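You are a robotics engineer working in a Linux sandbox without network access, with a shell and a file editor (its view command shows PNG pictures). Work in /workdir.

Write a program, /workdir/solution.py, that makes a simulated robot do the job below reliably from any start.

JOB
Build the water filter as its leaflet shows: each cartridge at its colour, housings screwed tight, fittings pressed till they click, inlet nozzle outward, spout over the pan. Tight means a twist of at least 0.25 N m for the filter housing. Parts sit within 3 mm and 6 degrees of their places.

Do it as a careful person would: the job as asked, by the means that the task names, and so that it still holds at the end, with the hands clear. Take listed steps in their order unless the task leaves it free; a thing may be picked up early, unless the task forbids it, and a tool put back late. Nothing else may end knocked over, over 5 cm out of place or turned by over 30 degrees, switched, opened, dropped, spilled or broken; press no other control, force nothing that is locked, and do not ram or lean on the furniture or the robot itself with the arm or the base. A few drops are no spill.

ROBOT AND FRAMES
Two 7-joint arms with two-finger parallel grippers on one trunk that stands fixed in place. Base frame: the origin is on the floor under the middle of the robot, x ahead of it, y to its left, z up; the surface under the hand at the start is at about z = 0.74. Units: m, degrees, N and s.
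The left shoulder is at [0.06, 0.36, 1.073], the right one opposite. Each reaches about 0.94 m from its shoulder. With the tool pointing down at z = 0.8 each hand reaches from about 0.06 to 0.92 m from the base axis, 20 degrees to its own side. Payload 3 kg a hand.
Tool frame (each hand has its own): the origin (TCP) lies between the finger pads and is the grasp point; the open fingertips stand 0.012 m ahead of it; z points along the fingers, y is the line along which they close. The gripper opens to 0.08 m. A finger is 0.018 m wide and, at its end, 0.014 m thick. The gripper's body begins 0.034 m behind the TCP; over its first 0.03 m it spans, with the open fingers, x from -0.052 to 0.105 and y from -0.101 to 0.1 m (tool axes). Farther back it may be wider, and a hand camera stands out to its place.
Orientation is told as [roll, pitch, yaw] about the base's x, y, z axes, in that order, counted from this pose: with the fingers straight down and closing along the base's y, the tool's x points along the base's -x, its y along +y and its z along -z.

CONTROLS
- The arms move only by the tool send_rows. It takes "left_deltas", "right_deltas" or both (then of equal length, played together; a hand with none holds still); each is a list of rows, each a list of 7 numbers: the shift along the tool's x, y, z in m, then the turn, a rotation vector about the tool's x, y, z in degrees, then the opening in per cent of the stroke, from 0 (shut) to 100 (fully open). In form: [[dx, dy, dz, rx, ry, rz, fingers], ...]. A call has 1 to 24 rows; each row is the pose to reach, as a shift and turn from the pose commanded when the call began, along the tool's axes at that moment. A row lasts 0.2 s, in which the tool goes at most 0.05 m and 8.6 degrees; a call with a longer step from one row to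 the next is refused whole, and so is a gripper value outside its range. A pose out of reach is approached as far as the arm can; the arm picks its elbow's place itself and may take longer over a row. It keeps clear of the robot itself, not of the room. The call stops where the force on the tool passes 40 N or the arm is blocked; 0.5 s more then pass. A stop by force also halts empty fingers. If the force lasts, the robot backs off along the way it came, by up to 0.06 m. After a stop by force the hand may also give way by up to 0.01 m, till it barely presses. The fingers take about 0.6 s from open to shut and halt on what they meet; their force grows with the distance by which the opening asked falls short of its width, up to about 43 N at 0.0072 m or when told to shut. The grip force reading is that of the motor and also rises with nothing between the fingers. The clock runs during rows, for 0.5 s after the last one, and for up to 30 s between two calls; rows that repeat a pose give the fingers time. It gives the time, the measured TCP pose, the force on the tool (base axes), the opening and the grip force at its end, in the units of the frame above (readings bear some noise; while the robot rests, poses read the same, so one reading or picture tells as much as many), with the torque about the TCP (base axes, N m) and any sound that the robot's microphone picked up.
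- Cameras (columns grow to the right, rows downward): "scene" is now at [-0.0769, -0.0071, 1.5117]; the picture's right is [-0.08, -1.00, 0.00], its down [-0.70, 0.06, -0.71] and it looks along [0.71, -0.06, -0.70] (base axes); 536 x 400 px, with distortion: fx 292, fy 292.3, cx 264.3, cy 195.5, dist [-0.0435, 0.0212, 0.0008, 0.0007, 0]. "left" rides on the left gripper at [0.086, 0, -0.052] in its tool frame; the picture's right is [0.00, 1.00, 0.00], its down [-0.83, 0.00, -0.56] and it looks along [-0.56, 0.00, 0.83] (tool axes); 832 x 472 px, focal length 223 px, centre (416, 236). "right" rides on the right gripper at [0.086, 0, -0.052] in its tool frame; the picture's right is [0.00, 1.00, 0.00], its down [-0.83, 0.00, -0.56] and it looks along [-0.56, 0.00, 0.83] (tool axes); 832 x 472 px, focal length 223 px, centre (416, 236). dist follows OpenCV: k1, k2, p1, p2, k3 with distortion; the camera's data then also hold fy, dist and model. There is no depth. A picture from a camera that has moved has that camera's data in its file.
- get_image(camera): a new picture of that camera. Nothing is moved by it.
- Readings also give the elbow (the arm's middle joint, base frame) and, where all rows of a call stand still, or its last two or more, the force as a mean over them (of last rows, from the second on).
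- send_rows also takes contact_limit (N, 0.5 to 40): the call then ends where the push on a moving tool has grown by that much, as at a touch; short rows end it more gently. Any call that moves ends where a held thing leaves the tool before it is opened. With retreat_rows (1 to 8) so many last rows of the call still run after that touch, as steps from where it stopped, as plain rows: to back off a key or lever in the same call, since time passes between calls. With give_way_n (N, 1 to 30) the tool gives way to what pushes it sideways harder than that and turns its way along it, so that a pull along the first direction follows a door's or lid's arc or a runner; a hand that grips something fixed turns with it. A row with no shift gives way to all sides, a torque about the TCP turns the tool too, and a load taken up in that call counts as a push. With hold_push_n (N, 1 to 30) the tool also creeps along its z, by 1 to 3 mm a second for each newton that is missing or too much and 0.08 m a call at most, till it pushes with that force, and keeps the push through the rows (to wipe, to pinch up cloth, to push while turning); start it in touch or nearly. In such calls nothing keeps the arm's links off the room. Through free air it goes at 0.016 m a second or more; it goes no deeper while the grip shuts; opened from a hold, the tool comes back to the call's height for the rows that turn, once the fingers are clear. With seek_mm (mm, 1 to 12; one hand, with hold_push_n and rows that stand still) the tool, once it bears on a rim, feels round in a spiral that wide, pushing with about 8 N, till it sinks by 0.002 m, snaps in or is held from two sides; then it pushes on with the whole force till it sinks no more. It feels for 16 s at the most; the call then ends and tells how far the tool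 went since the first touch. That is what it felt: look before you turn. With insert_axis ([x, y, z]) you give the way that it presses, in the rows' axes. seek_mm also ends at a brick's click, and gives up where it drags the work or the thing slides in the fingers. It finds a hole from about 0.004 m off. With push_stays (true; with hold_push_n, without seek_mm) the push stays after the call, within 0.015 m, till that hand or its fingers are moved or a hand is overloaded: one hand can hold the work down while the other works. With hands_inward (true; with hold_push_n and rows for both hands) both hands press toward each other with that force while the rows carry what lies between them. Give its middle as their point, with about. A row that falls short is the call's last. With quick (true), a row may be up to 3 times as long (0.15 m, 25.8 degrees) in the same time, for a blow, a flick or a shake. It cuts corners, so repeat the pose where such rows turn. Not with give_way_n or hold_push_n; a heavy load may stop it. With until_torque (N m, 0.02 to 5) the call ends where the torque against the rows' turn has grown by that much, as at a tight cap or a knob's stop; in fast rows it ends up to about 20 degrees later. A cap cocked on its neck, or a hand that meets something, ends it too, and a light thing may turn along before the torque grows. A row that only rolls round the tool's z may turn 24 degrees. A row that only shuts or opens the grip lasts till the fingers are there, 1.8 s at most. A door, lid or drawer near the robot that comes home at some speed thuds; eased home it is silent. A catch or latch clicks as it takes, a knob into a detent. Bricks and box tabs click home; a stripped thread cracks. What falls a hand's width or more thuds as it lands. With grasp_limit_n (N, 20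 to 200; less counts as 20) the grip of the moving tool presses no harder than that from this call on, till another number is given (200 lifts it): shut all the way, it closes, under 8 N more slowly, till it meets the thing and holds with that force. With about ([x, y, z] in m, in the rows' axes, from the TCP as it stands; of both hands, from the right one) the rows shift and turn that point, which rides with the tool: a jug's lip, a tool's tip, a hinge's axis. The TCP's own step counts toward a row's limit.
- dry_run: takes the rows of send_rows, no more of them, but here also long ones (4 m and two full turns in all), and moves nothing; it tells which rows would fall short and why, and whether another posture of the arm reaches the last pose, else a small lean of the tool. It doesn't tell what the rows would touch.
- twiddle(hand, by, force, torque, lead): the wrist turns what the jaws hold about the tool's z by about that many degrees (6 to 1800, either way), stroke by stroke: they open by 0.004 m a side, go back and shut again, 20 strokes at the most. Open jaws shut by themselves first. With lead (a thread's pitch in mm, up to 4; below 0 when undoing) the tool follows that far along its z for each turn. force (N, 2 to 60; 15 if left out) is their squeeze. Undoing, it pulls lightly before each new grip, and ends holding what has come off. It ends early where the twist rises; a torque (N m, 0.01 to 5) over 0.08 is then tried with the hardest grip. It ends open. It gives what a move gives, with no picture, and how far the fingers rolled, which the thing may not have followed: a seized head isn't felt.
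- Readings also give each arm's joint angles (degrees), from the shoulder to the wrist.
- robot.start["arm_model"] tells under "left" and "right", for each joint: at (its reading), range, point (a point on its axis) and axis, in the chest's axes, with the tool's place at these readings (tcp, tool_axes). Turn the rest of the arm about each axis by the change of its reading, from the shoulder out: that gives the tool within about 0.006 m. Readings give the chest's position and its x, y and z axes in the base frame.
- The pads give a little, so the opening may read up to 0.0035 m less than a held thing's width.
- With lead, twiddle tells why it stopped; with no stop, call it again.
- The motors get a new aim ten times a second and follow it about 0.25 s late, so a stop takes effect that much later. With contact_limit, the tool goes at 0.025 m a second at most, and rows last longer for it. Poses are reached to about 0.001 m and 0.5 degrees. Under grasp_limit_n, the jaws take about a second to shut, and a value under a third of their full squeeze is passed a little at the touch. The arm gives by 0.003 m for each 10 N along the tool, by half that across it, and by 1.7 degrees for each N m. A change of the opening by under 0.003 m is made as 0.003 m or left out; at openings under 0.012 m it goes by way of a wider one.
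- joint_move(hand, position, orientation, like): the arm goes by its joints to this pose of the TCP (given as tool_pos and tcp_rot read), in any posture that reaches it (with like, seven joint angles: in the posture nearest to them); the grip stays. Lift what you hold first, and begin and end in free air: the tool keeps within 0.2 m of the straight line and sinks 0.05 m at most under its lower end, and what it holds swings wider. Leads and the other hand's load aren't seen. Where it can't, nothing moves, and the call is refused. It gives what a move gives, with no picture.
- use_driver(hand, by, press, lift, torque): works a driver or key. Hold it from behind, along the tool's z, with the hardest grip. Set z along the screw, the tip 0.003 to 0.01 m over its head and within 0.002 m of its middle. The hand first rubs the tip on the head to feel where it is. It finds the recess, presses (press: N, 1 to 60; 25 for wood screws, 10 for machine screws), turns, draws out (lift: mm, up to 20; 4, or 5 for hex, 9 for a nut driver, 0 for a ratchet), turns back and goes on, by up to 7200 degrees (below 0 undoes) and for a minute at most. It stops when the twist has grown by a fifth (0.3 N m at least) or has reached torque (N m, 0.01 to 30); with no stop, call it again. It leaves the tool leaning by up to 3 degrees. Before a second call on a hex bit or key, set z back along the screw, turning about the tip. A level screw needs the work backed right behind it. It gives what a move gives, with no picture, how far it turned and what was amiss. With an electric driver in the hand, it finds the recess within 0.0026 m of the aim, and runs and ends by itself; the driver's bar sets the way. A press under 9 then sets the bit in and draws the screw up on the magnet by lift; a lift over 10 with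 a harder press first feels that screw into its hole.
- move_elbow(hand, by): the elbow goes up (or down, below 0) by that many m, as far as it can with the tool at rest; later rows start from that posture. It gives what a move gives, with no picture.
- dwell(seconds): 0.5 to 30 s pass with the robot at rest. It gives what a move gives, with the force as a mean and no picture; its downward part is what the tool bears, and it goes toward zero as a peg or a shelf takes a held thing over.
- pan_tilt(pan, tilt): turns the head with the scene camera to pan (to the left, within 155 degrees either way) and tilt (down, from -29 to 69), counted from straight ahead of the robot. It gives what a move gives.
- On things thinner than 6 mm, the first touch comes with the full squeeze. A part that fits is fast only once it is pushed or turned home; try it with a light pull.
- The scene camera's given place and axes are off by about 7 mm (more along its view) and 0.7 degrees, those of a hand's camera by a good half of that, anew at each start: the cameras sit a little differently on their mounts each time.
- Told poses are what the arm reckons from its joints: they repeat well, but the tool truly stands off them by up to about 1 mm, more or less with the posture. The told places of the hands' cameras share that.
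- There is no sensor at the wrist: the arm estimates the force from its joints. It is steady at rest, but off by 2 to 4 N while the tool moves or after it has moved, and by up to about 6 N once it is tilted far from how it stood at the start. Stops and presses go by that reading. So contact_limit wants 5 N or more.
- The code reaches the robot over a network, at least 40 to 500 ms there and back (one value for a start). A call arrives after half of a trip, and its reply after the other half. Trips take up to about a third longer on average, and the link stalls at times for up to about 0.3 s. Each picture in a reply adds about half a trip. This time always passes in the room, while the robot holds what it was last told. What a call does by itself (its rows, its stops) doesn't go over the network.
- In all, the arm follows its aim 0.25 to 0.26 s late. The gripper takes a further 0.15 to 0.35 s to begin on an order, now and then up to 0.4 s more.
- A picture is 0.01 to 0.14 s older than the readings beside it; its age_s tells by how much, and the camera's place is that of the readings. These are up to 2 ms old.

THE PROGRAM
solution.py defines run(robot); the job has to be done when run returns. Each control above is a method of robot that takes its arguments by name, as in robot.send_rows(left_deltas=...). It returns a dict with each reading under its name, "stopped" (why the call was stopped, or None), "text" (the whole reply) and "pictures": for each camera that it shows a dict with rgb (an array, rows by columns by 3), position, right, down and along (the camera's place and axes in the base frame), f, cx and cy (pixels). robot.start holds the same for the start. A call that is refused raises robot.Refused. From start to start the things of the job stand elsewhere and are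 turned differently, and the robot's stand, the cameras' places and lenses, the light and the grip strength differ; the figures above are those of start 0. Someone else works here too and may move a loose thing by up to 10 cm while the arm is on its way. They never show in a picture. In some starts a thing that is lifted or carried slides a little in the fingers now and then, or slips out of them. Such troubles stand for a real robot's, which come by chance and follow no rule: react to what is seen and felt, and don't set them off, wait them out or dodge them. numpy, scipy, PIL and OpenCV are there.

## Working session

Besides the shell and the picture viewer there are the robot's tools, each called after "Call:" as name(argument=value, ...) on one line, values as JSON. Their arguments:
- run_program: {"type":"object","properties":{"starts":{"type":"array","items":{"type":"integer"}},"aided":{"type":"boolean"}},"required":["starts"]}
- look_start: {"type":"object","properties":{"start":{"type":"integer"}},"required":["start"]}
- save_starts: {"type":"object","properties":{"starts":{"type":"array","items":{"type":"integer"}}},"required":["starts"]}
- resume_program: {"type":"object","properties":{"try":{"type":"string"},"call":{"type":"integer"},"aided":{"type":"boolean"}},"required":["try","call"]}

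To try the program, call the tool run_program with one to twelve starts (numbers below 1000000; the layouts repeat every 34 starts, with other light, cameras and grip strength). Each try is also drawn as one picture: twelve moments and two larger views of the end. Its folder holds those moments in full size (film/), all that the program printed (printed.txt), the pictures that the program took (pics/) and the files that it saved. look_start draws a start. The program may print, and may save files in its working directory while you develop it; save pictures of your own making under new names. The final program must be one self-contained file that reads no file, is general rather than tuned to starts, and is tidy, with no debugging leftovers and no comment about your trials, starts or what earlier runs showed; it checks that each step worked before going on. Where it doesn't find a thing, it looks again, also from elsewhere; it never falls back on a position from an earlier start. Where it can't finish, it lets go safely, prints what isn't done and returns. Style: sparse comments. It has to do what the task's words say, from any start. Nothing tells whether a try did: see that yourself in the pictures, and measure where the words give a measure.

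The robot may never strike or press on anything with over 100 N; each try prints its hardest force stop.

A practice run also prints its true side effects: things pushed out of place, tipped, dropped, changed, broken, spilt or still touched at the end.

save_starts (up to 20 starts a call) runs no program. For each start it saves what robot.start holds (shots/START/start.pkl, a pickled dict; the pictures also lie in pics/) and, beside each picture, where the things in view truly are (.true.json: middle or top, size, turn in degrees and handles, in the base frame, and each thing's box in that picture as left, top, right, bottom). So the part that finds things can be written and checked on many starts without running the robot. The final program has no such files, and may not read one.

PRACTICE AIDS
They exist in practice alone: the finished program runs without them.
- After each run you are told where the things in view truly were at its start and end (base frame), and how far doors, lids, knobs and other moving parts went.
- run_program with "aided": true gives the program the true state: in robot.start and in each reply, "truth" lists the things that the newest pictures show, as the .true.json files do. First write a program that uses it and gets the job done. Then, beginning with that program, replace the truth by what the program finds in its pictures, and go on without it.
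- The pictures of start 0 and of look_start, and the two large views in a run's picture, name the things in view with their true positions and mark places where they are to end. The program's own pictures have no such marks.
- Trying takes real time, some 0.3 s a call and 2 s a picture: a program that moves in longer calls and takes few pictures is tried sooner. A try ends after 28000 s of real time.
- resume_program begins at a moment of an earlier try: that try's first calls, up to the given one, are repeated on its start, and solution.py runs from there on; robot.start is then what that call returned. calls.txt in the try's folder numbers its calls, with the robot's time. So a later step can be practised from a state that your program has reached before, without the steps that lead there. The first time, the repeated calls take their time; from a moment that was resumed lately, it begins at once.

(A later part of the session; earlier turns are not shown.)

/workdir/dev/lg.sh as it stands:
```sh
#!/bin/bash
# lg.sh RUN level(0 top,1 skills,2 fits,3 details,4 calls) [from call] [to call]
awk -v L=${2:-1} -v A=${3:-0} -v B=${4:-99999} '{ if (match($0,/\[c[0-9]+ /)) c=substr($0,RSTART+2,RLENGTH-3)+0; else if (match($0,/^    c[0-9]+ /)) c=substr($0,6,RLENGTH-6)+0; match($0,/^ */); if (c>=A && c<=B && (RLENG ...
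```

Call:
run_program(starts=[1,5])

```text
start 1: the program ran to its end; ended at 1097 s after 702 calls; force stops 1, the hardest at 40 N; side effects: none; picture: runs/019_start1/film.png
truly, at the start (base frame, m): sealing ring middle [0.583, 0.335, 0.76], turned -90.0 degrees; sediment cartridge middle [0.668, 0.32, 0.796], turned -172.0 degrees; sealing ring middle [0.583, 0.245, 0.76], turned -90.0 degrees; carbon cartridge middle [0.668, 0.224, 0.796], turned -90.0 degrees; sealing ring middle [0.678, -0.37, 0.76], turned -90.0 degrees; mineral cartridge middle [0.727, 0.38, 0.796], turned 10.0 degrees; inlet sieve middle [0.803, -0.33, 0.762], turned -160.0 degrees; drip pan middle [0.593, -0.25, 0.758], turned -90.0 degrees; drip grid middle [0.431, -0.213, 0.752], turned -154.0 degrees; spout collar middle [0.763, -0.335, 0.762], turned -90.0 degrees; filter housing middle [0.811, 0.35, 0.774], turned -103.0 degrees; filter housing middle [0.807, 0.269, 0.776], turned 0.0 degrees; filter housing middle [0.852, 0.126, 0.767], turned 0.0 degrees; link tube middle [0.826, -0.121, 0.751], turned -111.0 degrees; link tube middle [0.804, 0.025, 0.756], turned -94.0 degrees; inlet elbow middle [0.699, -0.279, 0.76], turned -115.0 degrees
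truly, at the end (base frame, m): sealing ring middle [0.583, 0.335, 0.76], turned -90.0 degrees; sediment cartridge middle [0.668, 0.32, 0.796], turned -172.0 degrees; sealing ring middle [0.583, 0.245, 0.76], turned -90.0 degrees; carbon cartridge middle [0.668, 0.224, 0.796], turned -90.0 degrees; sealing ring middle [0.678, -0.37, 0.76], turned -90.0 degrees; mineral cartridge middle [0.727, 0.38, 0.796], turned 10.0 degrees; drip pan middle [0.593, -0.25, 0.758], turned -90.0 degrees; drip grid middle [0.431, -0.213, 0.752], turned -154.0 degrees; spout collar middle [0.763, -0.335, 0.762], turned -90.0 degrees; filter housing middle [0.811, 0.35, 0.774], turned -103.0 degrees; filter housing middle [0.807, 0.269, 0.776], turned 0.0 degrees; filter housing middle [0.852, 0.126, 0.767], turned 0.0 degrees; link tube middle [0.578, 0.021, 0.798], turned -90.0 degrees; link tube middle [0.578, 0.087, 0.798], turned 90.0 degrees; inlet elbow middle [0.578, 0.154, 0.799], turned -89.0 degrees; flush stopper middle [0.578, -0.029, 0.795], turned -153.0 degrees
cut short

start 5: the program ran to its end; ended at 891 s after 545 calls; force stops 0; side effects: pf bung is still touched; picture: runs/019_start5/film.png
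truly, at the start (base frame, m): sealing ring middle [0.583, 0.285, 0.76], turned -90.0 degrees; sediment cartridge middle [0.668, 0.242, 0.796], turned -90.0 degrees; sealing ring middle [0.583, 0.195, 0.76], turned -90.0 degrees; carbon cartridge middle [0.653, 0.191, 0.796], turned -144.0 degrees; sealing ring middle [0.678, -0.42, 0.76], turned -90.0 degrees; mineral cartridge middle [0.668, 0.31, 0.796], turned -90.0 degrees; inlet sieve middle [0.82, -0.412, 0.753], turned 40.0 degrees; drip pan middle [0.565, -0.298, 0.758], turned -169.0 degrees; drip grid middle [0.478, -0.386, 0.752], turned -160.0 degrees; spout collar middle [0.763, -0.385, 0.762], turned -90.0 degrees; filter housing middle [0.838, 0.343, 0.767], turned 13.0 degrees; filter housing middle [0.769, 0.234, 0.775], turned 0.0 degrees; filter housing middle [0.798, 0.149, 0.775], turned 0.0 degrees; link tube middle [0.82, 0.073, 0.752], turned 176.0 degrees; link tube middle [0.819, -0.048, 0.752], turned -58.0 degrees; inlet elbow middle [0.779, -0.457, 0.76], turned -13.0 degrees
truly, at the end (base frame, m): sealing ring middle [0.583, 0.285, 0.76], turned -90.0 degrees; sediment cartridge middle [0.668, 0.242, 0.796], turned -90.0 degrees; sealing ring middle [0.583, 0.195, 0.76], turned -90.0 degrees; carbon cartridge middle [0.653, 0.191, 0.796], turned -144.0 degrees; sealing ring middle [0.678, -0.42, 0.76], turned -90.0 degrees; mineral cartridge middle [0.668, 0.31, 0.796], turned -90.0 degrees; inlet sieve middle [0.578, 0.095, 0.792], turned 80.0 degrees; drip pan middle [0.565, -0.298, 0.758], turned -169.0 degrees; drip grid middle [0.478, -0.386, 0.752], turned -160.0 degrees; spout collar middle [0.763, -0.385, 0.762], turned -90.0 degrees; filter housing middle [0.838,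 0.343, 0.767], turned 13.0 degrees; filter housing middle [0.769, 0.234, 0.775], turned 0.0 degrees; filter housing middle [0.469, 0.365, 0.767], turned 41.0 degrees; link tube middle [0.578, -0.029, 0.798], turned -90.0 degrees; link tube middle [0.578, 0.037, 0.798], turned 90.0 degrees; inlet elbow middle [0.779, -0.457, 0.76], turned -13.0 degrees
cut short
```

```bash
cd /workdir; W=170 dev/lg.sh 019_start1 2 | grep -v '  plan'
```

```text
CALIBRATE left 5 0.62 (628.1 -5.4 0.0)
CALIBRATE right 5 0.69 (628.5 -3.9 -0.7)
  FOUND mineral cartridge (99.0 385.2 796.5) tilt 0 az -114 least 0.55 last q 0.62 e 0.52 f 0.65 s 8.2 lead 1.00
  FOUND filter housing (178.7 273.2 775.5) tilt 98 az -51 least 0.55 last q 0.66 e 0.56 f 0.53 s 6.8 lead 0.17
  FOUND filter housing (223.4 130.6 767.7) tilt 90 az -90 least 0.55 last q 0.66 e 0.56 f 0.53 s 6.8 lead 0.17
  FOUND filter housing (182.8 354.6 775.8) tilt 97 az -27 least 0.55 last q 0.66 e 0.56 f 0.53 s 6.8 lead 0.17
  FOUND carbon cartridge (39.9 229.0 796.5) tilt 0 az -169 least 0.55 last q 0.74 e 0.64 f 0.88 s 10.8 lead 1.00
  FOUND sediment cartridge (39.8 324.5 796.5) tilt 0 az 47 least 0.55 last q 0.65 e 0.55 f 0.90 s 10.6 lead 1.00
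  FOUND spout (153.1 -185.6 832.9) tilt 0 az -146 least 0.55 last q 0.54 e 0.49 f 0.21 s 6.7 lead 0.41
  FOUND sealing ring (-45.2 339.5 760.0) tilt 0 az -80 least 0.6 last q 0.58 e 0.54 f 0.13 s 9.4 lead 1.00
  FOUND sealing ring (-44.9 249.4 760.0) tilt 0 az -115 least 0.6 last q 0.58 e 0.54 f 0.13 s 9.4 lead 1.00
  FOUND sealing ring (50.2 -365.0 760.0) tilt 0 az 110 least 0.6 last q 0.58 e 0.54 f 0.13 s 9.4 lead 1.00
  FOUND spout collar (135.4 -330.4 762.5) tilt 0 az -17 least 0.6 last q 0.83 e 0.73 f 0.56 s 9.1 lead 0.45
  FOUND drip pan (-35.2 -245.4 758.0) tilt 0 az 127 least 0.6 last q 0.74 e 0.64 f 0.66 s 8.6 lead 0.34
  FOUND tap knob (196.2 -393.6 753.2) tilt 16 az -3 least 0.6 last q 0.74 e 0.64 f 0.90 s 8.9 lead 0.24
  FOUND link tube (175.6 29.5 756.6) tilt 90 az 176 least 0.6 last q 0.77 e 0.67 f 0.94 s 8.7 lead 0.76
  FOUND link tube (198.1 -116.4 750.8) tilt 68 az 158 least 0.6 last q 0.77 e 0.67 f 0.94 s 8.7 lead 0.76
  FOUND drip grid (-197.0 -208.0 752.3) tilt 0 az -18 least 0.6 last q 0.78 e 0.68 f 0.80 s 6.3 lead 0.35
  FOUND inlet elbow (67.2 -282.4 762.7) tilt 90 az 155 least 0.6 last q 0.71 e 0.61 f 0.91 s 8.5 lead 0.38
  FOUND inlet sieve (175.2 -325.6 762.0) tilt 0 az -164 least 0.6 last q 0.79 e 0.69 f 0.78 s 9.2 lead 1.00
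  FOUND tap valve (214.9 -205.4 748.7) tilt 90 az 107 least 0.6 last q 0.68 e 0.58 f 0.92 s 8.6 lead 0.28
  FOUND flush stopper (175.8 -39.9 756.8) tilt 90 az -48 least 0.54 last q 0.65 e 0.57 f 0.34 s 8.9 lead 0.18
MISSING [] [c40 t54.3 r69 u48]
== link tube (-50.0 92.0 797.7) [c40 t54.3 r69 u48]
 TAKE direct link tube 3.9 l w51+16 lean 8 tcp (-8.0 0.0 9.6) [c40 t54.3 r71 u49]
  LOCATE v[11, 12] link tube (175.6 29.5 756.6) -> (176.0 29.7 756.6) tilt 90 turn 0.4 q 0.73 e 0.63 f 0.93 s 2.4 lead 0.80
  INHAND v13 (-8.4 0.0 9.2) d [-0.1  0.1 -0.8] r [ 1.1  0.4 -0.8] #0 q 0.70 e 0.60 f 0.44 s 0.9 lead 1.00
 INSERT link tube [c58 t110.0 r90 u50]
  carried to (-50.0 92.0 797.7) tilt 0 lean 82 [c62 t118.9 r95 u51]
  INHAND v14 (-8.6 0.1 8.4) d [ 0.1 -0.  -0.1] r [ 0.6 -0.3  0.5] #0 q 0.78 e 0.68 f 0.63 s 0.9 lead 1.00
  LOCATE v[15, 16] link tube (-49.7 91.3 798.7) -> (-50.4 92.7 798.8) tilt 0 turn 0.2 q 0.80 e 0.70 f 0.90 s 1.8 lead 0.92
== link tube (-50.0 92.0 797.7) [c79 t142.7 r109 u52]
 PRESS link tube [c79 t142.7 r109 u52]
  LOCATE v[18, 19] link tube (-50.0 92.0 798.5) -> (-50.1 91.9 798.1) tilt 0 turn 0.3 q 0.72 e 0.62 f 0.86 s 2.0 lead 0.99
== link tube (-50.0 92.0 797.7) [c93 t160.9 r118 u53]
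DONE link tube off [-0.1 -0.1  0.4] turn 0.3 [c93 t160.9 r118 u53]
== link tube (-50.0 26.0 797.7) [c93 t160.9 r118 u53]
 TAKE stand link tube 8.4 r w51+16 lean 45 tcp (-6.0 0.0 17.6) [c93 t160.9 r119 u54]
  LOCATE v[20, 21] link tube (198.1 -116.4 750.8) -> (197.3 -115.6 751.3) tilt 66 turn 1.9 q 0.81 e 0.71 f 0.98 s 2.7 lead 1.00
  INHAND v22 (0.5 0.0 18.4) d [-0.1  0.  -0.2] r [0.1 0.6 0.2] #0 q 0.81 e 0.71 f 0.94 s 1.4 lead 1.00
 SET_DOWN  [c112 t195.0 r134 u55]
  carried to (-40.0 -135.0 795.7) tilt 0 lean 21 [c117 t203.6 r139 u56]
  LOCATE v[23, 24] link tube (-39.4 -135.3 795.8) -> (-38.7 -135.2 795.4) tilt 0 turn 0.5 q 0.77 e 0.67 f 0.87 s 2.1 lead 1.00
== link tube (-50.0 26.0 797.7) [c125 t215.3 r146 u57]
 TAKE direct link tube 0.3 r w10+16 lean 0 tcp (0.0 0.0 9.4) [c125 t215.3 r148 u59]
  LOCATE v[25, 26] link tube (-38.7 -135.2 795.4) -> (-38.5 -134.8 795.4) tilt 0 turn 0.1 q 0.76 e 0.66 f 0.87 s 1.4 lead 0.51
  INHAND v27 (0.3 0.0 9.7) d [-0.3  0.  -0.3] r [ 0.3 -0.  -0.1] #0 q 0.76 e 0.66 f 0.85 s 0.8 lead 1.00
 INSERT link tube [c142 t237.7 r159 u60]
  carried to (-50.0 26.0 797.7) tilt 0 lean 0 [c143 t240.3 r160 u60]
  INHAND v28 (0.0 0.0 9.4) d [-0.  -0.   0.1] r [-0.   0.1  0.2] #0 q 0.78 e 0.68 f 0.79 s 0.8 lead 1.00
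  LOCATE v[29, 30] link tube (-49.7 26.7 799.6) -> (-49.6 26.2 800.1) tilt 0 turn 0.2 q 0.76 e 0.66 f 0.83 s 2.5 lead 0.93
== link tube (-50.0 26.0 797.7) [c155 t256.0 r170 u61]
 PRESS link tube [c155 t256.0 r170 u61]
  LOCATE v[32, 33] link tube (-50.0 26.0 799.0) -> (-50.0 26.1 798.8) tilt 0 turn 0.4 q 0.77 e 0.67 f 0.77 s 1.9 lead 0.80
== link tube (-50.0 26.0 797.7) [c170 t280.1 r182 u62]
DONE link tube off [-0.   0.1  1.1] turn 0.4 [c170 t280.1 r182 u62]
== inlet sieve (-50.0 150.0 792.5) [c170 t280.1 r182 u62]
 TAKE direct inlet sieve 2.5 r w11+16 lean 15 tcp (0.0 0.0 13.6) [c170 t280.1 r185 u66]
  LOCATE v[34, 35] inlet sieve (175.2 -325.6 762.0) -> (175.5 -325.2 762.5) tilt 6 turn 6.4 q 0.79 e 0.69 f 0.92 s 1.7 lead 1.00
  INHAND v36 (2.2 0.0 13.9) d [-0.6 -0.2 -0.4] r [ 0.6 -2.8 -0.2] #0 q 0.72 e 0.62 f 0.74 s 1.1 lead 1.00
 INSERT inlet sieve [c187 t304.6 r195 u66]
  carried to (-50.0 150.0 792.5) tilt 0 lean 6 [c190 t311.7 r199 u67]
  INHAND v37 (1.6 -0.2 13.5) d [0.2 0.2 0.1] r [-0.7 -0.2  0.2] #0 q 0.75 e 0.65 f 0.95 s 1.1 lead 1.00
  LOCATE v[38, 39] inlet sieve (-50.0 151.6 796.4) -> (-49.7 150.0 791.6) tilt 2 turn 1.7 q 0.76 e 0.66 f 0.90 s 1.3 lead 1.00
== inlet sieve (-50.0 150.0 792.5) [c209 t338.6 r211 u68]
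DONE inlet sieve off [ 0.3  0.  -0.9] turn 2.0 [c209 t338.6 r211 u68]
== flush stopper (-50.0 -24.0 794.7) [c209 t338.6 r211 u68]
 TAKE fetch flush stopper 10.4 r w16+16 lean 15 tcp (5.5 5.8 2.7) [c209 t338.6 r214 u71]
  LOCATE v[40, 41] flush stopper (175.8 -39.9 756.8) -> (174.4 -40.5 757.3) tilt 75 turn 14.7 q 0.65 e 0.55 f 0.85 s 2.2 lead 0.38
  LOCATE v[40, 41, 42, 43] flush stopper (174.4 -40.5 757.3) -> (175.1 -41.3 756.8) tilt 90 turn 14.6 q 0.67 e 0.57 f 0.87 s 4.8 lead 0.78
 TROUBLE the flush stopper lies otherwise than it seemed
 RECOVER  [c228 t369.9 r227 u72]
== flush stopper (-50.0 -24.0 794.7) [c229 t372.4 r228 u72]
 TAKE fetch flush stopper 10.2 r w16+16 lean 15 tcp (5.5 5.8 0.9) [c229 t372.4 r230 u75]
  LOCATE v[44, 45] flush stopper (175.1 -41.3 756.8) -> (174.8 -41.1 756.8) tilt 90 turn 0.7 q 0.69 e 0.59 f 0.88 s 2.1 lead 0.48
  INHAND v46 (-3.0 0.0 7.2) d [ 2.8  0.2 -4.1] r [ 1.  12.4 -0.3] #5 q 0.50 e 0.40 f 0.86 s 1.2 lead 1.00
 SET_DOWN  [c246 t393.8 r241 u75]
  carried to (-160.0 -60.0 752.1) tilt 90 lean 3 [c250 t401.7 r246 u76]
  LOCATE v[47, 48] flush stopper (-159.9 -60.1 755.3) -> (-154.7 -59.1 747.7) tilt 90 turn 2.8 q 0.54 e 0.44 f 0.82 s 2.2 lead 0.59
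== flush stopper (-50.0 -24.0 794.7) [c258 t411.8 r251 u76]
 TAKE direct flush stopper 4.2 l w16+16 lean 30 tcp (5.5 5.8 6.3) [c258 t411.8 r253 u78]
  LOCATE v[49, 50] flush stopper (-154.7 -59.1 747.7) -> (-154.6 -58.7 747.8) tilt 90 turn 2.6 q 0.68 e 0.58 f 0.78 s 2.2 lead 0.36
  INHAND v51 (-1.5 0.0 10.0) d [ 2.5 -0.6 -2. ] r [0.9 0.8 2.6] #4 q 0.71 e 0.61 f 0.75 s 0.8 lead 1.00
 INSERT flush stopper [c278 t440.6 r266 u78]
  carried to (-50.0 -24.0 794.7) tilt 0 lean 59 [c282 t448.4 r270 u78]
  INHAND v52 (1.0 -0.6 8.0) d [0. 0. 0.] r [-0.  0.  0.] #2 q 0.00 e 0.69 f -0.53 s 0.6 lead 1.00
 TROUBLE the flush stopper isn't to be seen in the fingers
 RECOVER  [c285 t450.5 r273 u79]
 SET_DOWN  [c285 t450.5 r273 u79]
  carried to (-40.0 -135.0 792.7) tilt 0 lean 60 [c288 t454.4 r275 u79]
  LOCATE v[53, 54] flush stopper (-40.3 -134.7 793.7) -> (-40.2 -136.3 792.3) tilt 0 turn 0.2 q 0.65 e 0.63 f 0.10 s 2.2 lead 0.26
== flush stopper (-50.0 -24.0 794.7) [c301 t476.6 r285 u80]
 TAKE direct flush stopper 0.6 r w16+16 lean 0 tcp (0.0 0.0 9.9) [c301 t476.6 r289 u84]
  LOCATE v[55, 56] flush stopper (-40.2 -136.3 792.3) -> (-40.2 -136.3 792.7) tilt 6 turn 5.6 q 0.84 e 0.74 f 0.83 s 1.7 lead 0.37
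  INHAND v57 (-1.5 -0.0 9.4) d [-0.   0.   0.9] r [0.  2.2 0. ] #0 q 0.56 e 0.46 f 0.86 s 1.2 lead 1.00
 INSERT flush stopper [c318 t500.4 r299 u84]
  carried to (-50.0 -24.0 794.7) tilt 0 lean 4 [c319 t502.2 r300 u84]
  INHAND v58 (-1.6 0.0 10.3) d [-0.7 -0.   0.3] r [-0.  -0.6 -0. ] #0 q 0.63 e 0.53 f 0.85 s 1.2 lead 1.00
  LOCATE v[59, 60] flush stopper (-49.5 -23.0 794.5) -> (-50.3 -23.3 794.5) tilt 2 turn 2.4 q 0.73 e 0.63 f 0.54 s 2.5 lead 0.75
== flush stopper (-50.0 -24.0 794.7) [c332 t520.8 r312 u85]
DONE flush stopper off [-0.3  0.7 -0.2] turn 2.5 [c332 t520.8 r312 u85]
== tap valve (-50.0 -66.0 797.5) [c332 t520.8 r312 u85]
 MAKE_ROOM  [c332 t520.8 r314 u87]
 TAKE fetch spout 7.4 r w10+24 lean 60 tcp (0.0 -6.0 -14.7) [c332 t520.8 r318 u91]
  LOCATE v[61, 62] spout (153.1 -185.6 832.9) -> (152.3 -186.8 832.9) tilt 0 turn 0.9 q 0.48 e 0.38 f 0.64 s 2.9 lead 0.98
  INHAND v63 (15.7 0.0 -2.0) d [-6.4 -0.8  6.6] r [-2.7  1.  -2.6] #5 q 0.33 e 0.23 f 0.81 s 1.9 lead 1.00
 SET_DOWN  [c352 t553.5 r334 u93]
  carried to (-230.0 300.0 749.8) tilt 90 lean 31 [c356 t564.3 r341 u93]
  LOCATE v[64, 65] spout (-229.9 300.2 747.9) -> (-238.1 300.9 749.5) tilt 90 turn 3.5 q 0.45 e 0.35 f 0.79 s 3.4 lead 1.00
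== tap valve (-50.0 -66.0 797.5) [c368 t585.5 r351 u95]
 TAKE fetch tap valve 9.1 r w32+16 lean 7 tcp (0.0 -8.3 0.0) [c368 t585.5 r353 u97]
  LOCATE v[66, 67] tap valve (214.9 -205.4 748.7) -> (216.7 -204.7 748.7) tilt 90 turn 0.6 q 0.69 e 0.59 f 0.94 s 1.9 lead 0.34
  INHAND v68 (-2.3 -0.0 8.2) d [-0.5 -0.4 -0. ] r [ 0.7 -0.  -1.7] #0 q 0.74 e 0.64 f 0.86 s 1.0 lead 1.00
 SET_DOWN  [c386 t613.4 r365 u98]
  carried to (-160.0 -60.0 749.0) tilt 90 lean 7 [c390 t620.8 r370 u98]
  LOCATE v[69, 70] tap valve (-159.6 -59.7 748.5) -> (-161.7 -67.5 750.1) tilt 89 turn 1.8 q 0.66 e 0.56 f 0.96 s 2.5 lead 0.44
== tap valve (-50.0 -66.0 797.5) [c399 t633.5 r376 u99]
 TAKE direct tap valve 3.6 l w18+16 lean 29 tcp (3.0 -7.4 1.6) [c399 t633.5 r378 u100]
  LOCATE v[71, 72] tap valve (-161.7 -67.5 750.1) -> (-161.5 -67.8 748.7) tilt 90 turn 1.8 q 0.62 e 0.52 f 0.93 s 2.0 lead 0.38
 TROUBLE the part slipped out of the fingers
 RECOVER  [c416 t660.8 r389 u101]
    c417 661.4 l send_  p=(-163.1 -67.0 799.4) F=[0.0, -3.0, -2.0] gap=0.0 ! ['stopped in row 1 (left hand): the held thing left the tool']
== tap valve (-50.0 -66.0 797.5) [c418 t663.5 r390 u101]
 SEARCH tap valve [c418 t663.5 r390 u101]
  FOUND tap valve (-165.5 -71.7 748.8) tilt 90 az 176 least 0.58 last q 0.66 e 0.56 f 0.91 s 3.5 lead 0.21
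== tap valve (-50.0 -66.0 797.5) [c428 t676.1 r396 u102]
 TAKE direct tap valve 3.8 l w18+16 lean 22 tcp (1.3 -7.9 1.6) [c428 t676.1 r398 u104]
  LOCATE v[76, 77] tap valve (-165.5 -71.7 748.8) -> (-164.9 -71.6 748.8) tilt 90 turn 1.0 q 0.71 e 0.61 f 0.95 s 2.0 lead 0.44
  INHAND v78 (1.7 0.0 8.5) d [-0.6  0.2 -0.7] r [-0.1  1.  -0.7] #0 q 0.76 e 0.66 f 0.80 s 0.7 lead 1.00
 INSERT tap valve [c445 t698.4 r407 u104]
    c446 700.6 l send_  p=(-166.7 -71.3 839.6) F=[-1.0, -3.0, -1.0] gap=0.0 ! ['stopped in row 3 (left hand): the held thing left the tool']
 TROUBLE the part slipped out of the fingers
 RECOVER  [c446 t700.6 r408 u104]
== tap valve (-50.0 -66.0 797.5) [c447 t702.3 r409 u105]
 SEARCH tap valve [c447 t702.3 r409 u105]
  FOUND tap valve (-187.5 -57.8 748.7) tilt 90 az 135 least 0.58 last q 0.66 e 0.56 f 0.90 s 3.5 lead 0.20
== tap valve (-50.0 -66.0 797.5) [c456 t713.0 r415 u106]
 TAKE direct tap valve 3.7 l w18+16 lean 23 tcp (-7.9 1.2 1.6) [c456 t713.0 r417 u107]
  LOCATE v[82, 83] tap valve (-187.5 -57.8 748.7) -> (-186.5 -58.0 748.7) tilt 90 turn 0.2 q 0.65 e 0.55 f 0.91 s 2.0 lead 0.47
  INHAND v84 (1.6 0.0 8.2) d [-0.1 -0.1 -0.1] r [-0.   3.  -0.3] #0 q 0.73 e 0.63 f 0.85 s 0.7 lead 1.00
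 INSERT tap valve [c474 t735.7 r427 u108]
  carried to (-50.0 -66.0 797.5) tilt 0 lean 65 [c478 t742.9 r431 u108]
  INHAND v85 (1.4 -0.1 8.0) d [-0.2  0.2  0.4] r [-0.1  2.9 -0.4] #0 q 0.72 e 0.62 f 0.93 s 0.7 lead 1.00
  LOCATE v[86, 87] tap valve (-48.3 -66.0 803.1) -> (-48.9 -65.9 805.5) tilt 5 turn 5.2 q 0.71 e 0.61 f 0.89 s 2.2 lead 0.54
== tap valve (-50.0 -66.0 797.5) [c494 t762.1 r441 u109]
 PRESS tap valve [c494 t762.1 r441 u109]
  LOCATE v[89, 90] tap valve (-50.0 -66.0 801.6) -> (-48.5 -66.6 800.7) tilt 5 turn 5.1 q 0.60 e 0.50 f 0.85 s 2.1 lead 0.24
== tap valve (-50.0 -66.0 797.5) [c510 t791.7 r456 u110]
 PRESS tap valve [c510 t791.7 r456 u110]
  LOCATE v[92, 93] tap valve (-50.0 -66.0 802.2) -> (-47.8 -67.3 801.3) tilt 11 turn 11.5 q 0.77 e 0.67 f 0.91 s 2.1 lead 0.61
== tap valve (-50.0 -66.0 797.5) [c526 t820.1 r472 u111]
 TAKE direct tap valve 1.0 r w18+16 lean 11 tcp (0.0 0.0 1.6) [c526 t820.1 r476 u115]
  LOCATE v[94, 95] tap valve (-47.8 -67.3 801.3) -> (-47.6 -67.7 802.9) tilt 7 turn 4.2 q 0.78 e 0.68 f 0.87 s 1.6 lead 0.41
  INHAND v96 (0.1 0.0 2.0) d [-0.7 -0.   0.2] r [-0.2 -5.8  0. ] #0 q 0.67 e 0.57 f 0.92 s 1.1 lead 1.00
 INSERT tap valve [c545 t850.0 r489 u116]
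  carried to (-50.0 -66.0 797.5) tilt 0 lean 2 [c546 t851.8 r490 u116]
  INHAND v97 (-0.7 -0.0 2.3) d [-0.2  0.1  0.2] r [-0.1 -0.9 -0. ] #0 q 0.79 e 0.69 f 0.89 s 1.0 lead 1.00
  LOCATE v[98, 99] tap valve (-49.9 -65.7 802.6) -> (-50.2 -66.1 803.3) tilt 2 turn 1.5 q 0.72 e 0.62 f 0.83 s 2.3 lead 0.40
== tap valve (-50.0 -66.0 797.5) [c563 t881.0 r514 u117]
 PRESS tap valve [c563 t881.0 r514 u117]
    c571 894.1 r send_ {'contact_limit': 20} p=(-48.2 -64.4 826.2) F=[0.0, -1.0, -2.0] gap=9.9 ! ['heard: snap', 'stopped in row 21 (right hand): the force on the tool pa
  LOCATE v[101, 102] tap valve (-50.0 -66.0 798.2) -> (-49.2 -65.4 798.2) tilt 4 turn 4.4 q 0.75 e 0.65 f 0.91 s 2.0 lead 0.39
== tap valve (-50.0 -66.0 797.5) [c577 t899.7 r523 u118]
DONE tap valve off [0.8 0.6 0.7] turn 4.4 [c577 t899.7 r523 u118]
== inlet elbow (-50.0 150.0 800.0) [c577 t899.7 r523 u118]
 TAKE fetch inlet elbow 10.4 r w27+16 lean 8 tcp (7.7 -2.2 -12.4) [c577 t899.7 r529 u125]
  LOCATE v[103, 104] inlet elbow (67.2 -282.4 762.7) -> (67.5 -282.8 762.8) tilt 91 turn 1.7 q 0.74 e 0.64 f 0.97 s 2.1 lead 0.22
  INHAND v105 (11.3 -0.0 9.8) d [-0.1 -0.1 -0.2] r [-1.2  0.3 -0.6] #0 q 0.55 e 0.45 f 0.83 s 0.9 lead 1.00
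 SET_DOWN  [c595 t929.6 r541 u126]
  carried to (-160.0 60.0 753.5) tilt 90 lean 17 [c598 t934.9 r544 u126]
  LOCATE v[106, 107] inlet elbow (-160.1 60.5 753.7) -> (-160.5 63.7 753.2) tilt 90 turn 2.6 q 0.65 e 0.55 f 0.88 s 2.3 lead 0.36
== inlet elbow (-50.0 150.0 800.0) [c608 t950.1 r552 u127]
 TAKE direct inlet elbow 3.5 l w44+16 lean 53 tcp (6.0 8.6 13.5) [c608 t950.1 r554 u130]
  LOCATE v[108, 109] inlet elbow (-160.5 63.7 753.2) -> (-160.6 64.7 753.7) tilt 90 turn 14.5 q 0.81 e 0.71 f 0.97 s 2.4 lead 0.38
  LOCATE v[108, 109, 110, 111] inlet elbow (-160.6 64.7 753.7) -> (-160.5 64.6 753.6) tilt 90 turn 1.2 q 0.73 e 0.63 f 0.87 s 4.8 lead 0.52
 TROUBLE the inlet elbow lies otherwise than it seemed
 RECOVER  [c631 t986.1 r571 u132]
== inlet elbow (-50.0 150.0 800.0) [c632 t989.5 r571 u132]
 TAKE stand inlet elbow 8.9 r w27+24 lean 52 tcp (7.7 -2.2 1.5) [c632 t989.5 r576 u137]
  LOCATE v[112, 113] inlet elbow (-160.5 64.6 753.6) -> (-161.5 64.4 753.9) tilt 89 turn 0.9 q 0.91 e 0.81 f 0.98 s 2.5 lead 0.55
  INHAND v114 (-5.4 -0.0 6.5) d [-1.   0.1 -0.2] r [ 0.7  0.2 -0.7] #0 q 0.83 e 0.73 f 0.90 s 1.1 lead 1.00
 SET_DOWN  [c650 t1017.2 r587 u138]
  carried to (-160.0 120.0 760.3) tilt 0 lean 37 [c654 t1024.5 r592 u138]
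  LOCATE v[115, 116] inlet elbow (-159.9 120.0 761.4) -> (-160.3 118.6 760.0) tilt 0 turn 0.2 q 0.76 e 0.66 f 0.91 s 1.7 lead 0.47
== inlet elbow (-50.0 150.0 800.0) [c664 t1039.2 r599 u139]
 TAKE direct inlet elbow 0.3 l w27+16 lean 0 tcp (0.0 0.0 1.5) [c664 t1039.2 r603 u143]
  LOCATE v[117, 118] inlet elbow (-160.3 118.6 760.0) -> (-160.1 118.5 760.0) tilt 0 turn 0.5 q 0.70 e 0.60 f 0.84 s 1.3 lead 0.39
  INHAND v119 (-0.3 0.0 1.4) d [ 0.  -0.1 -0.1] r [-0.5  0.   1.1] #0 q 0.56 e 0.46 f 0.71 s 1.0 lead 1.00
 INSERT inlet elbow [c683 t1069.4 r615 u144]
  carried to (-50.0 150.0 800.0) tilt 0 lean 0 [c687 t1076.0 r618 u144]
  INHAND v120 (-0.3 -0.1 1.3) d [-0.4  0.1  0.4] r [ 0.4 -0.4 -0.5] #0 q 0.62 e 0.52 f 0.75 s 1.0 lead 1.00
  LOCATE v[121, 122] inlet elbow (-49.4 148.8 798.7) -> (-49.2 149.6 798.9) tilt 1 turn 1.1 q 0.62 e 0.52 f 0.92 s 2.1 lead 0.38
== inlet elbow (-50.0 150.0 800.0) [c702 t1096.2 r632 u145]
DONE inlet elbow off [ 0.8 -0.4 -1.1] turn 1.3 [c702 t1096.2 r632 u145]
== spout collar (45.0 -135.0 784.0) [c702 t1096.2 r632 u145]
CUT SHORT
END [c702 t1096.2 r632 u145]
```

```bash
cd /workdir; W=210 dev/lg.sh 019_start1 4 478 577 | grep -E 'lower|snap|PRESS|INSERT|passed|register' ; echo; W=150 dev/lg.sh 019_start5 1 | grep -v '^==' | tail -32
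```

```text
   register [-1.6  0.1 -1.6] n 1181 e 0.63
   lower 6 N -> 5.6 clicks 1 xy [ 1.8 -0. ]
   register [ 0.6 -0.5  3.4] n 2017 e 0.58
 PRESS tap valve [c494 t762.1 r441 u109]
   register [ 0.2 -0.6 -4.6] n 1495 e 0.70
   lower 20 N -> 4.4 clicks 1 xy [ 2.1 -1.9]
   lower 27 N -> 4.4 clicks 1 xy [ 2.7 -2.8]
   lower 34 N -> 4.1 clicks 1 xy [ 2.6 -3.6]
   register [0.1 0.1 0.9] n 2482 e 0.66
 PRESS tap valve [c510 t791.7 r456 u110]
   register [-0.1  0.2  0.5] n 1252 e 0.73
   lower 20 N -> 4.3 clicks 1 xy [ 1.2 -0.6]
   lower 27 N -> 4.4 clicks 1 xy [ 1.7 -0.7]
   lower 34 N -> 4.7 clicks 1 xy [ 2.1 -1.9]
   register [ 0.2 -0.2  0.5] n 2288 e 0.71
 INSERT tap valve [c545 t850.0 r489 u116]
   register [-0.7 -0.2 -3.3] n 1631 e 0.64
   lower 6 N -> 7.8 clicks 2 xy [-0.2  0.5]
   lower 12 N -> 4.8 clicks 2 xy [-0.1  0.3]
   lower 20 N -> 4.8 clicks 2 xy [-0.1  0.3]
   lower 27 N -> 5.0 clicks 2 xy [0.  0.2]
   lower 34 N -> 5.1 clicks 2 xy [0.1 0.3]
   register [0.8 0.5 1.5] n 2250 e 0.55
 PRESS tap valve [c563 t881.0 r514 u117]
   register [ 0.1 -0.3  0.2] n 1234 e 0.76
    c571 894.1 r send_ {'contact_limit': 20} p=(-48.2 -64.4 826.2) F=[0.0, -1.0, -2.0] gap=9.9 ! ['heard: snap', 'stopped in row 21 (right hand): the force on the tool passed its limit at 40 N (the readings are
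   lower 20 N -> 0.7 clicks 3 xy [1.8 1.6]
   register [-0.   0.1 -0.4] n 1881 e 0.68

 SEARCH link tube [c244 t437.9 r268 u90]
 TAKE stand link tube 7.6 l w51+16 lean 7 tcp (-8.0 0.0 9.6) [c254 t449.6 r277 u93]
 SET_DOWN  [c271 t473.1 r287 u94]
 TAKE direct link tube 0.3 r w10+16 lean 0 tcp (0.0 0.0 9.4) [c287 t504.0 r304 u96]
 INSERT link tube [c305 t529.0 r315 u97]
 PRESS link tube [c319 t549.1 r328 u99]
DONE link tube off [-0.1  0.1  1.1] turn 0.2 [c333 t570.1 r339 u100]
 TAKE direct inlet sieve 1.3 r w11+16 lean 0 tcp (0.0 0.0 15.9) [c333 t570.1 r340 u101]
 INSERT inlet sieve [c350 t594.5 r351 u102]
 TROUBLE the inlet sieve doesn't go in
 RECOVER  [c389 t651.8 r387 u102]
 SET_DOWN  [c389 t651.8 r388 u102]
 TAKE direct inlet sieve 2.4 r w11+16 lean 15 tcp (0.0 0.0 13.6) [c402 t672.9 r404 u108]
 INSERT inlet sieve [c418 t696.2 r413 u109]
 TROUBLE the place is out of reach
 RECOVER  [c418 t696.2 r413 u109]
 SET_DOWN  [c418 t696.2 r413 u109]
 TAKE direct inlet sieve 1.7 r w11+16 lean 0 tcp (0.0 0.0 13.6) [c428 t711.7 r425 u114]
 INSERT inlet sieve [c447 t741.5 r436 u115]
DONE inlet sieve off [0.  0.1 0.3] turn 4.6 [c463 t763.3 r448 u116]
 TAKE fetch flush stopper 10.3 l w16+16 lean 15 tcp (-0.4 8.0 4.5) [c463 t763.3 r451 u119]
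 SET_DOWN  [c484 t798.5 r465 u120]
 TAKE direct flush stopper 3.9 l w16+16 lean 15 tcp (-0.4 8.0 8.1) [c497 t818.9 r477 u122]
 INSERT flush stopper [c516 t848.5 r490 u122]
 TROUBLE the place is out of reach
 RECOVER  [c516 t848.5 r490 u122]
 SET_DOWN  [c516 t848.5 r490 u122]
 TAKE direct flush stopper 3.7 l w16+16 lean 15 tcp (0.1 8.0 8.1) [c529 t871.0 r501 u124]
 INSERT flush stopper [c545 t890.8 r511 u125]
 TROUBLE the place is out of reach
CUT SHORT
END [c545 t890.8 r511 u125]
```

```bash
cd /workdir; W=400 dev/lg.sh 019_start1 4 566 573 | grep -v 'LOCATE'; echo; W=170 dev/lg.sh 019_start5 2 40 250 | grep -vE '  plan|^==|FOUND' | cut -c1-150; W=150 dev/lg.sh 019_start5 3 345 420 | grep -vE '  plan|^==' 
```

```text
    c566 885.7 r joint  p=(-49.8 -66.3 860.8) F=[0.0, -0.0, -2.0] gap=0.0 dq=1 
    c567 886.9 r dwell  p=(-50.0 -66.5 860.5) F=[-0.0, -0.0, -2.0] gap=0.0 
   register [ 0.1 -0.3  0.2] n 1234 e 0.76
    c569 888.0 r send_  p=(-50.1 -66.2 843.4) F=[0.0, -1.0, -2.0] gap=0.0 
    c570 889.3 r send_ {'contact_limit': 9} p=(-50.0 -66.4 836.1) F=[-1.0, -0.0, 0.0] gap=0.0 
    c571 894.1 r send_ {'contact_limit': 20} p=(-48.2 -64.4 826.2) F=[0.0, -1.0, -2.0] gap=9.9 ! ['heard: snap', 'stopped in row 21 (right hand): the force on the tool passed its limit at 40 N (the readings are from after the stop)']
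   lower 20 N -> 0.7 clicks 3 xy [1.8 1.6]
    c572 895.1 r send_  p=(-50.6 -66.6 865.6) F=[0.0, -1.0, -3.0] gap=0.0 
    c573 896.3 r dwell  p=(-50.6 -66.5 865.6) F=[-0.0, -1.0, -3.0] gap=0.0 

MISSING [] [c71 t128.5 r103 u56]
 TAKE fetch link tube 12.6 r w31+16 lean 23 tcp (8.0 21.9 0.5) [c71 t128.5 r108 u61]
  LOCATE v[19, 20] link tube (191.3 6.9 752.2) -> (191.2 7.4 752.5) tilt 89 turn 1.7 q 0.85 e 0.75 f 0.98 s 2.5 lead 1.00
  INHAND v21 (13.1 0.0 19.9) d [ 6.3  3.6 -7. ] r [ 1.2 19.9 12.7] #4 q 0.38 e 0.28 f 0.76 s 1.5 lead 1.00
 SET_DOWN  [c91 t172.1 r124 u62]
  carried to (-160.0 60.0 751.9) tilt 90 lean 17 [c94 t178.5 r128 u62]
  LOCATE v[22, 23] link tube (-160.4 60.2 752.0) -> (-163.3 61.6 747.6) tilt 90 turn 6.3 q 0.75 e 0.65 f 0.97 s 2.4 lead 1.00
 TAKE direct link tube 3.7 r w51+16 lean 7 tcp (8.0 0.0 9.6) [c103 t192.2 r136 u64]
  LOCATE v[24, 25] link tube (-163.3 61.6 747.6) -> (-162.6 61.1 747.6) tilt 90 turn 0.2 q 0.80 e 0.70 f 0.98 s 2.4 lead 1.00
  INHAND v26 (-8.6 0.0 9.3) d [ 0.3  0.  -1.2] r [ 0.5  0.7 -0.2] #0 q 0.68 e 0.58 f 0.75 s 0.9 lead 1.00
 INSERT link tube [c121 t218.6 r149 u65]
  carried to (-50.0 92.0 797.7) tilt 0 lean 82 [c125 t226.9 r153 u66]
  INHAND v27 (-8.3 0.0 8.1) d [-0.2  0.  -0.1] r [ 0.2 -0.7  0.1] #0 q 0.77 e 0.67 f 0.64 s 0.9 lead 1.00
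  LOCATE v[28, 29] link tube (-49.6 91.9 799.2) -> (-49.9 92.0 799.7) tilt 0 turn 0.2 q 0.82 e 0.72 f 0.75 s 1.8 lead 0.60
 PRESS link tube [c140 t248.3 r165 u67]
  LOCATE v[31, 32] link tube (-50.0 92.0 799.6) -> (-50.2 92.2 799.1) tilt 0 turn 0.4 q 0.74 e 0.64 f 0.87 s 2.1 lead 0.67
DONE link tube off [-0.2  0.2  1.4] turn 0.4 [c153 t266.7 r174 u68]
 MAKE_ROOM  [c153 t266.7 r176 u70]
 TAKE stand filter housing 2.1 l w51+16 lean 21 tcp (5.8 -1.3 2.0) [c153 t266.7 r184 u79]
  LOCATE v[33, 34] filter housing (169.5 204.2 775.9) -> (169.5 203.9 775.9) tilt 88 turn 0.1 q 0.68 e 0.58 f 0.75 s 3.1 lead 0.74
  INHAND v35 (0.5 0.0 6.8) d [0. 0. 0.] r [0. 0. 0.] #2 q 0.13 e 0.03 f 0.72 s 2.1 lead 1.00
 TROUBLE the filter housing isn't to be seen in the fingers
 RECOVER  [c174 t309.4 r200 u80]
 SET_DOWN  [c174 t309.4 r200 u80]
  carried to (-160.0 420.0 767.9) tilt 90 lean 23 [c178 t325.1 r210 u81]
  LOCATE v[36, 37] filter housing (-159.7 420.3 768.5) -> (-159.3 420.1 767.6) tilt 90 turn 0.0 q 0.62 e 0.52 f 0.91 s 2.9 lead 0.54
 TAKE fetch link tube 10.9 l w31+16 lean 1 tcp (-8.0 18.0 -0.0) [c190 t346.8 r223 u85]
  LOCATE v[38, 39] link tube (192.1 128.2 752.0) -> (192.7 127.8 751.9) tilt 90 turn 1.5 q 0.90 e 0.80 f 0.92 s 2.3 lead 0.87
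  INHAND v40 (-15.3 0.0 12.7) d [ 3.8 -1.2  5. ] r [ 1.5 22.7  2.7] #6 q 0.94 e 0.84 f 0.51 s 0.8 lead 1.00
 SET_DOWN  [c207 t372.6 r234 u86]
  carried to (-160.0 60.0 756.9) tilt 90 lean 38 [c211 t385.3 r241 u87]
  LOCATE v[41, 42] link tube (-160.3 59.8 752.4) -> (-160.2 61.9 747.6) tilt 90 turn 2.9 q 0.89 e 0.79 f 0.86 s 2.1 lead 0.84
 TAKE stand link tube 7.5 l w51+16 lean 7 tcp (-8.0 0.0 7.6) [c223 t406.7 r252 u89]
  LOCATE v[43, 44] link tube (-160.2 61.9 747.6) -> (-159.9 61.2 747.6) tilt 90 turn 0.0 q 0.88 e 0.78 f 0.95 s 2.5 lead 1.00
  INHAND v45 (-6.4 0.0 8.7) d [-0.1  0.  -0.7] r [-0.1  0.4 -0.4] #0 q 0.81 e 0.71 f 0.79 s 1.0 lead 1.00
 SET_DOWN  [c241 t432.3 r265 u90]
    c243 436.3 l joint  p=(-163.2 46.0 865.9) F=[0.0, -1.0, -3.0] gap=16.8 dq=43 ! ['heard: thud', 'stopped (left hand): the held thing left the tool'
 trouble in set_down the part slipped out of the fingers
 TROUBLE the part slipped out of the fingers
 RECOVER  [c243 t436.3 r267 u90]
 SEARCH link tube [c244 t437.9 r268 u90]
  INHAND v65 (-1.6 -0.0 16.1) d [ 4.8  0.  -3.7] r [ 1.1 -7.3 -4. ] #6 q 0.76 e 0.66 f 0.89 s 1.1 lead 1.00
 INSERT inlet sieve [c350 t594.5 r351 u102]
  carried to (-50.0 150.0 792.5) tilt 0 lean 12 [c353 t603.0 r356 u102]
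  INHAND v66 (3.3 0.0 12.4) d [-0.2 -0.   0.2] r [0.2 0.1 0.1] #0 q 0.78 e 0.68 f 0.91 s 1.0 lead 1.00
   register [ 0.   0.2 -0.5] n 491 e 0.58
   lower 5 N -> 10.1 clicks 2 xy [ 0.5 -1.2]
   lower 5 N -> 11.6 clicks 2 xy [ 0.7 -0. ]
   lower 5 N -> 10.9 clicks 2 xy [-0.7  1.2]
   lower 5 N -> 10.9 clicks 2 xy [0.8 0.8]
   lower 5 N -> 11.0 clicks 2 xy [-0.9 -0.1]
   lower 5 N -> 11.2 clicks 2 xy [ 1.2 -1.5]
   lower 5 N -> 10.9 clicks 2 xy [-1.6  2. ]
   lower 5 N -> 11.5 clicks 2 xy [1.4 0. ]
   lower 5 N -> 14.6 clicks 2 xy [-1.7  0.1]
   lower 5 N -> 15.9 clicks 2 xy [ 0.7 -1.6]
   lower 5 N -> 15.1 clicks 2 xy [0.1 1.3]
 TROUBLE the inlet sieve doesn't go in
 RECOVER  [c389 t651.8 r387 u102]
 SET_DOWN  [c389 t651.8 r388 u102]
  carried to (-40.0 -135.0 793.3) tilt 0 lean 12 [c393 t659.0 r392 u103]
   lower 5 N -> 3.3 clicks 2 xy [-0.5 -0.1]
  LOCATE v[67, 68] inlet sieve (-40.5 -135.1 796.6) -> (-41.3 -136.4 793.0) tilt 0 turn 0.1 q 0.75 e 0.65 f 0.78 s 2.3 lead 1.00
 TAKE direct inlet sieve 2.4 r w11+16 lean 15 tcp (0.0 0.0 13.6) [c402 t672.9 r404 u108]
   audit v69 mine 0.63/0.67/0.4 filt 0.57/0.70/2.0 filt 0.60/0.49/1.7 carb 0.74/0.74/1.9 sedi 0.00/0.00/0.0 spou 0.65/0.14/0.2
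  LOCATE v[69, 70] inlet sieve (-41.3 -136.4 793.0) -> (-40.4 -136.7 791.5) tilt 5 turn 4.9 q 0.85 e 0.75 f 0.89 s 1.3 lead 1.00
  INHAND v71 (-4.5 0.0 13.2) d [ 3.   0.1 -3.5] r [1.  0.9 1.5] #5 q 0.64 e 0.54 f 0.94 s 1.1 lead 1.00
 INSERT inlet sieve [c418 t696.2 r413 u109]
 TROUBLE the place is out of reach
 RECOVER  [c418 t696.2 r413 u109]
 SET_DOWN  [c418 t696.2 r413 u109]
  carried to (-40.0 -135.0 793.3) tilt 0 lean 19 [c419 t697.9 r414 u109]
   lower 5 N -> 2.8 clicks 2 xy [ 0.1 -0.2]
```

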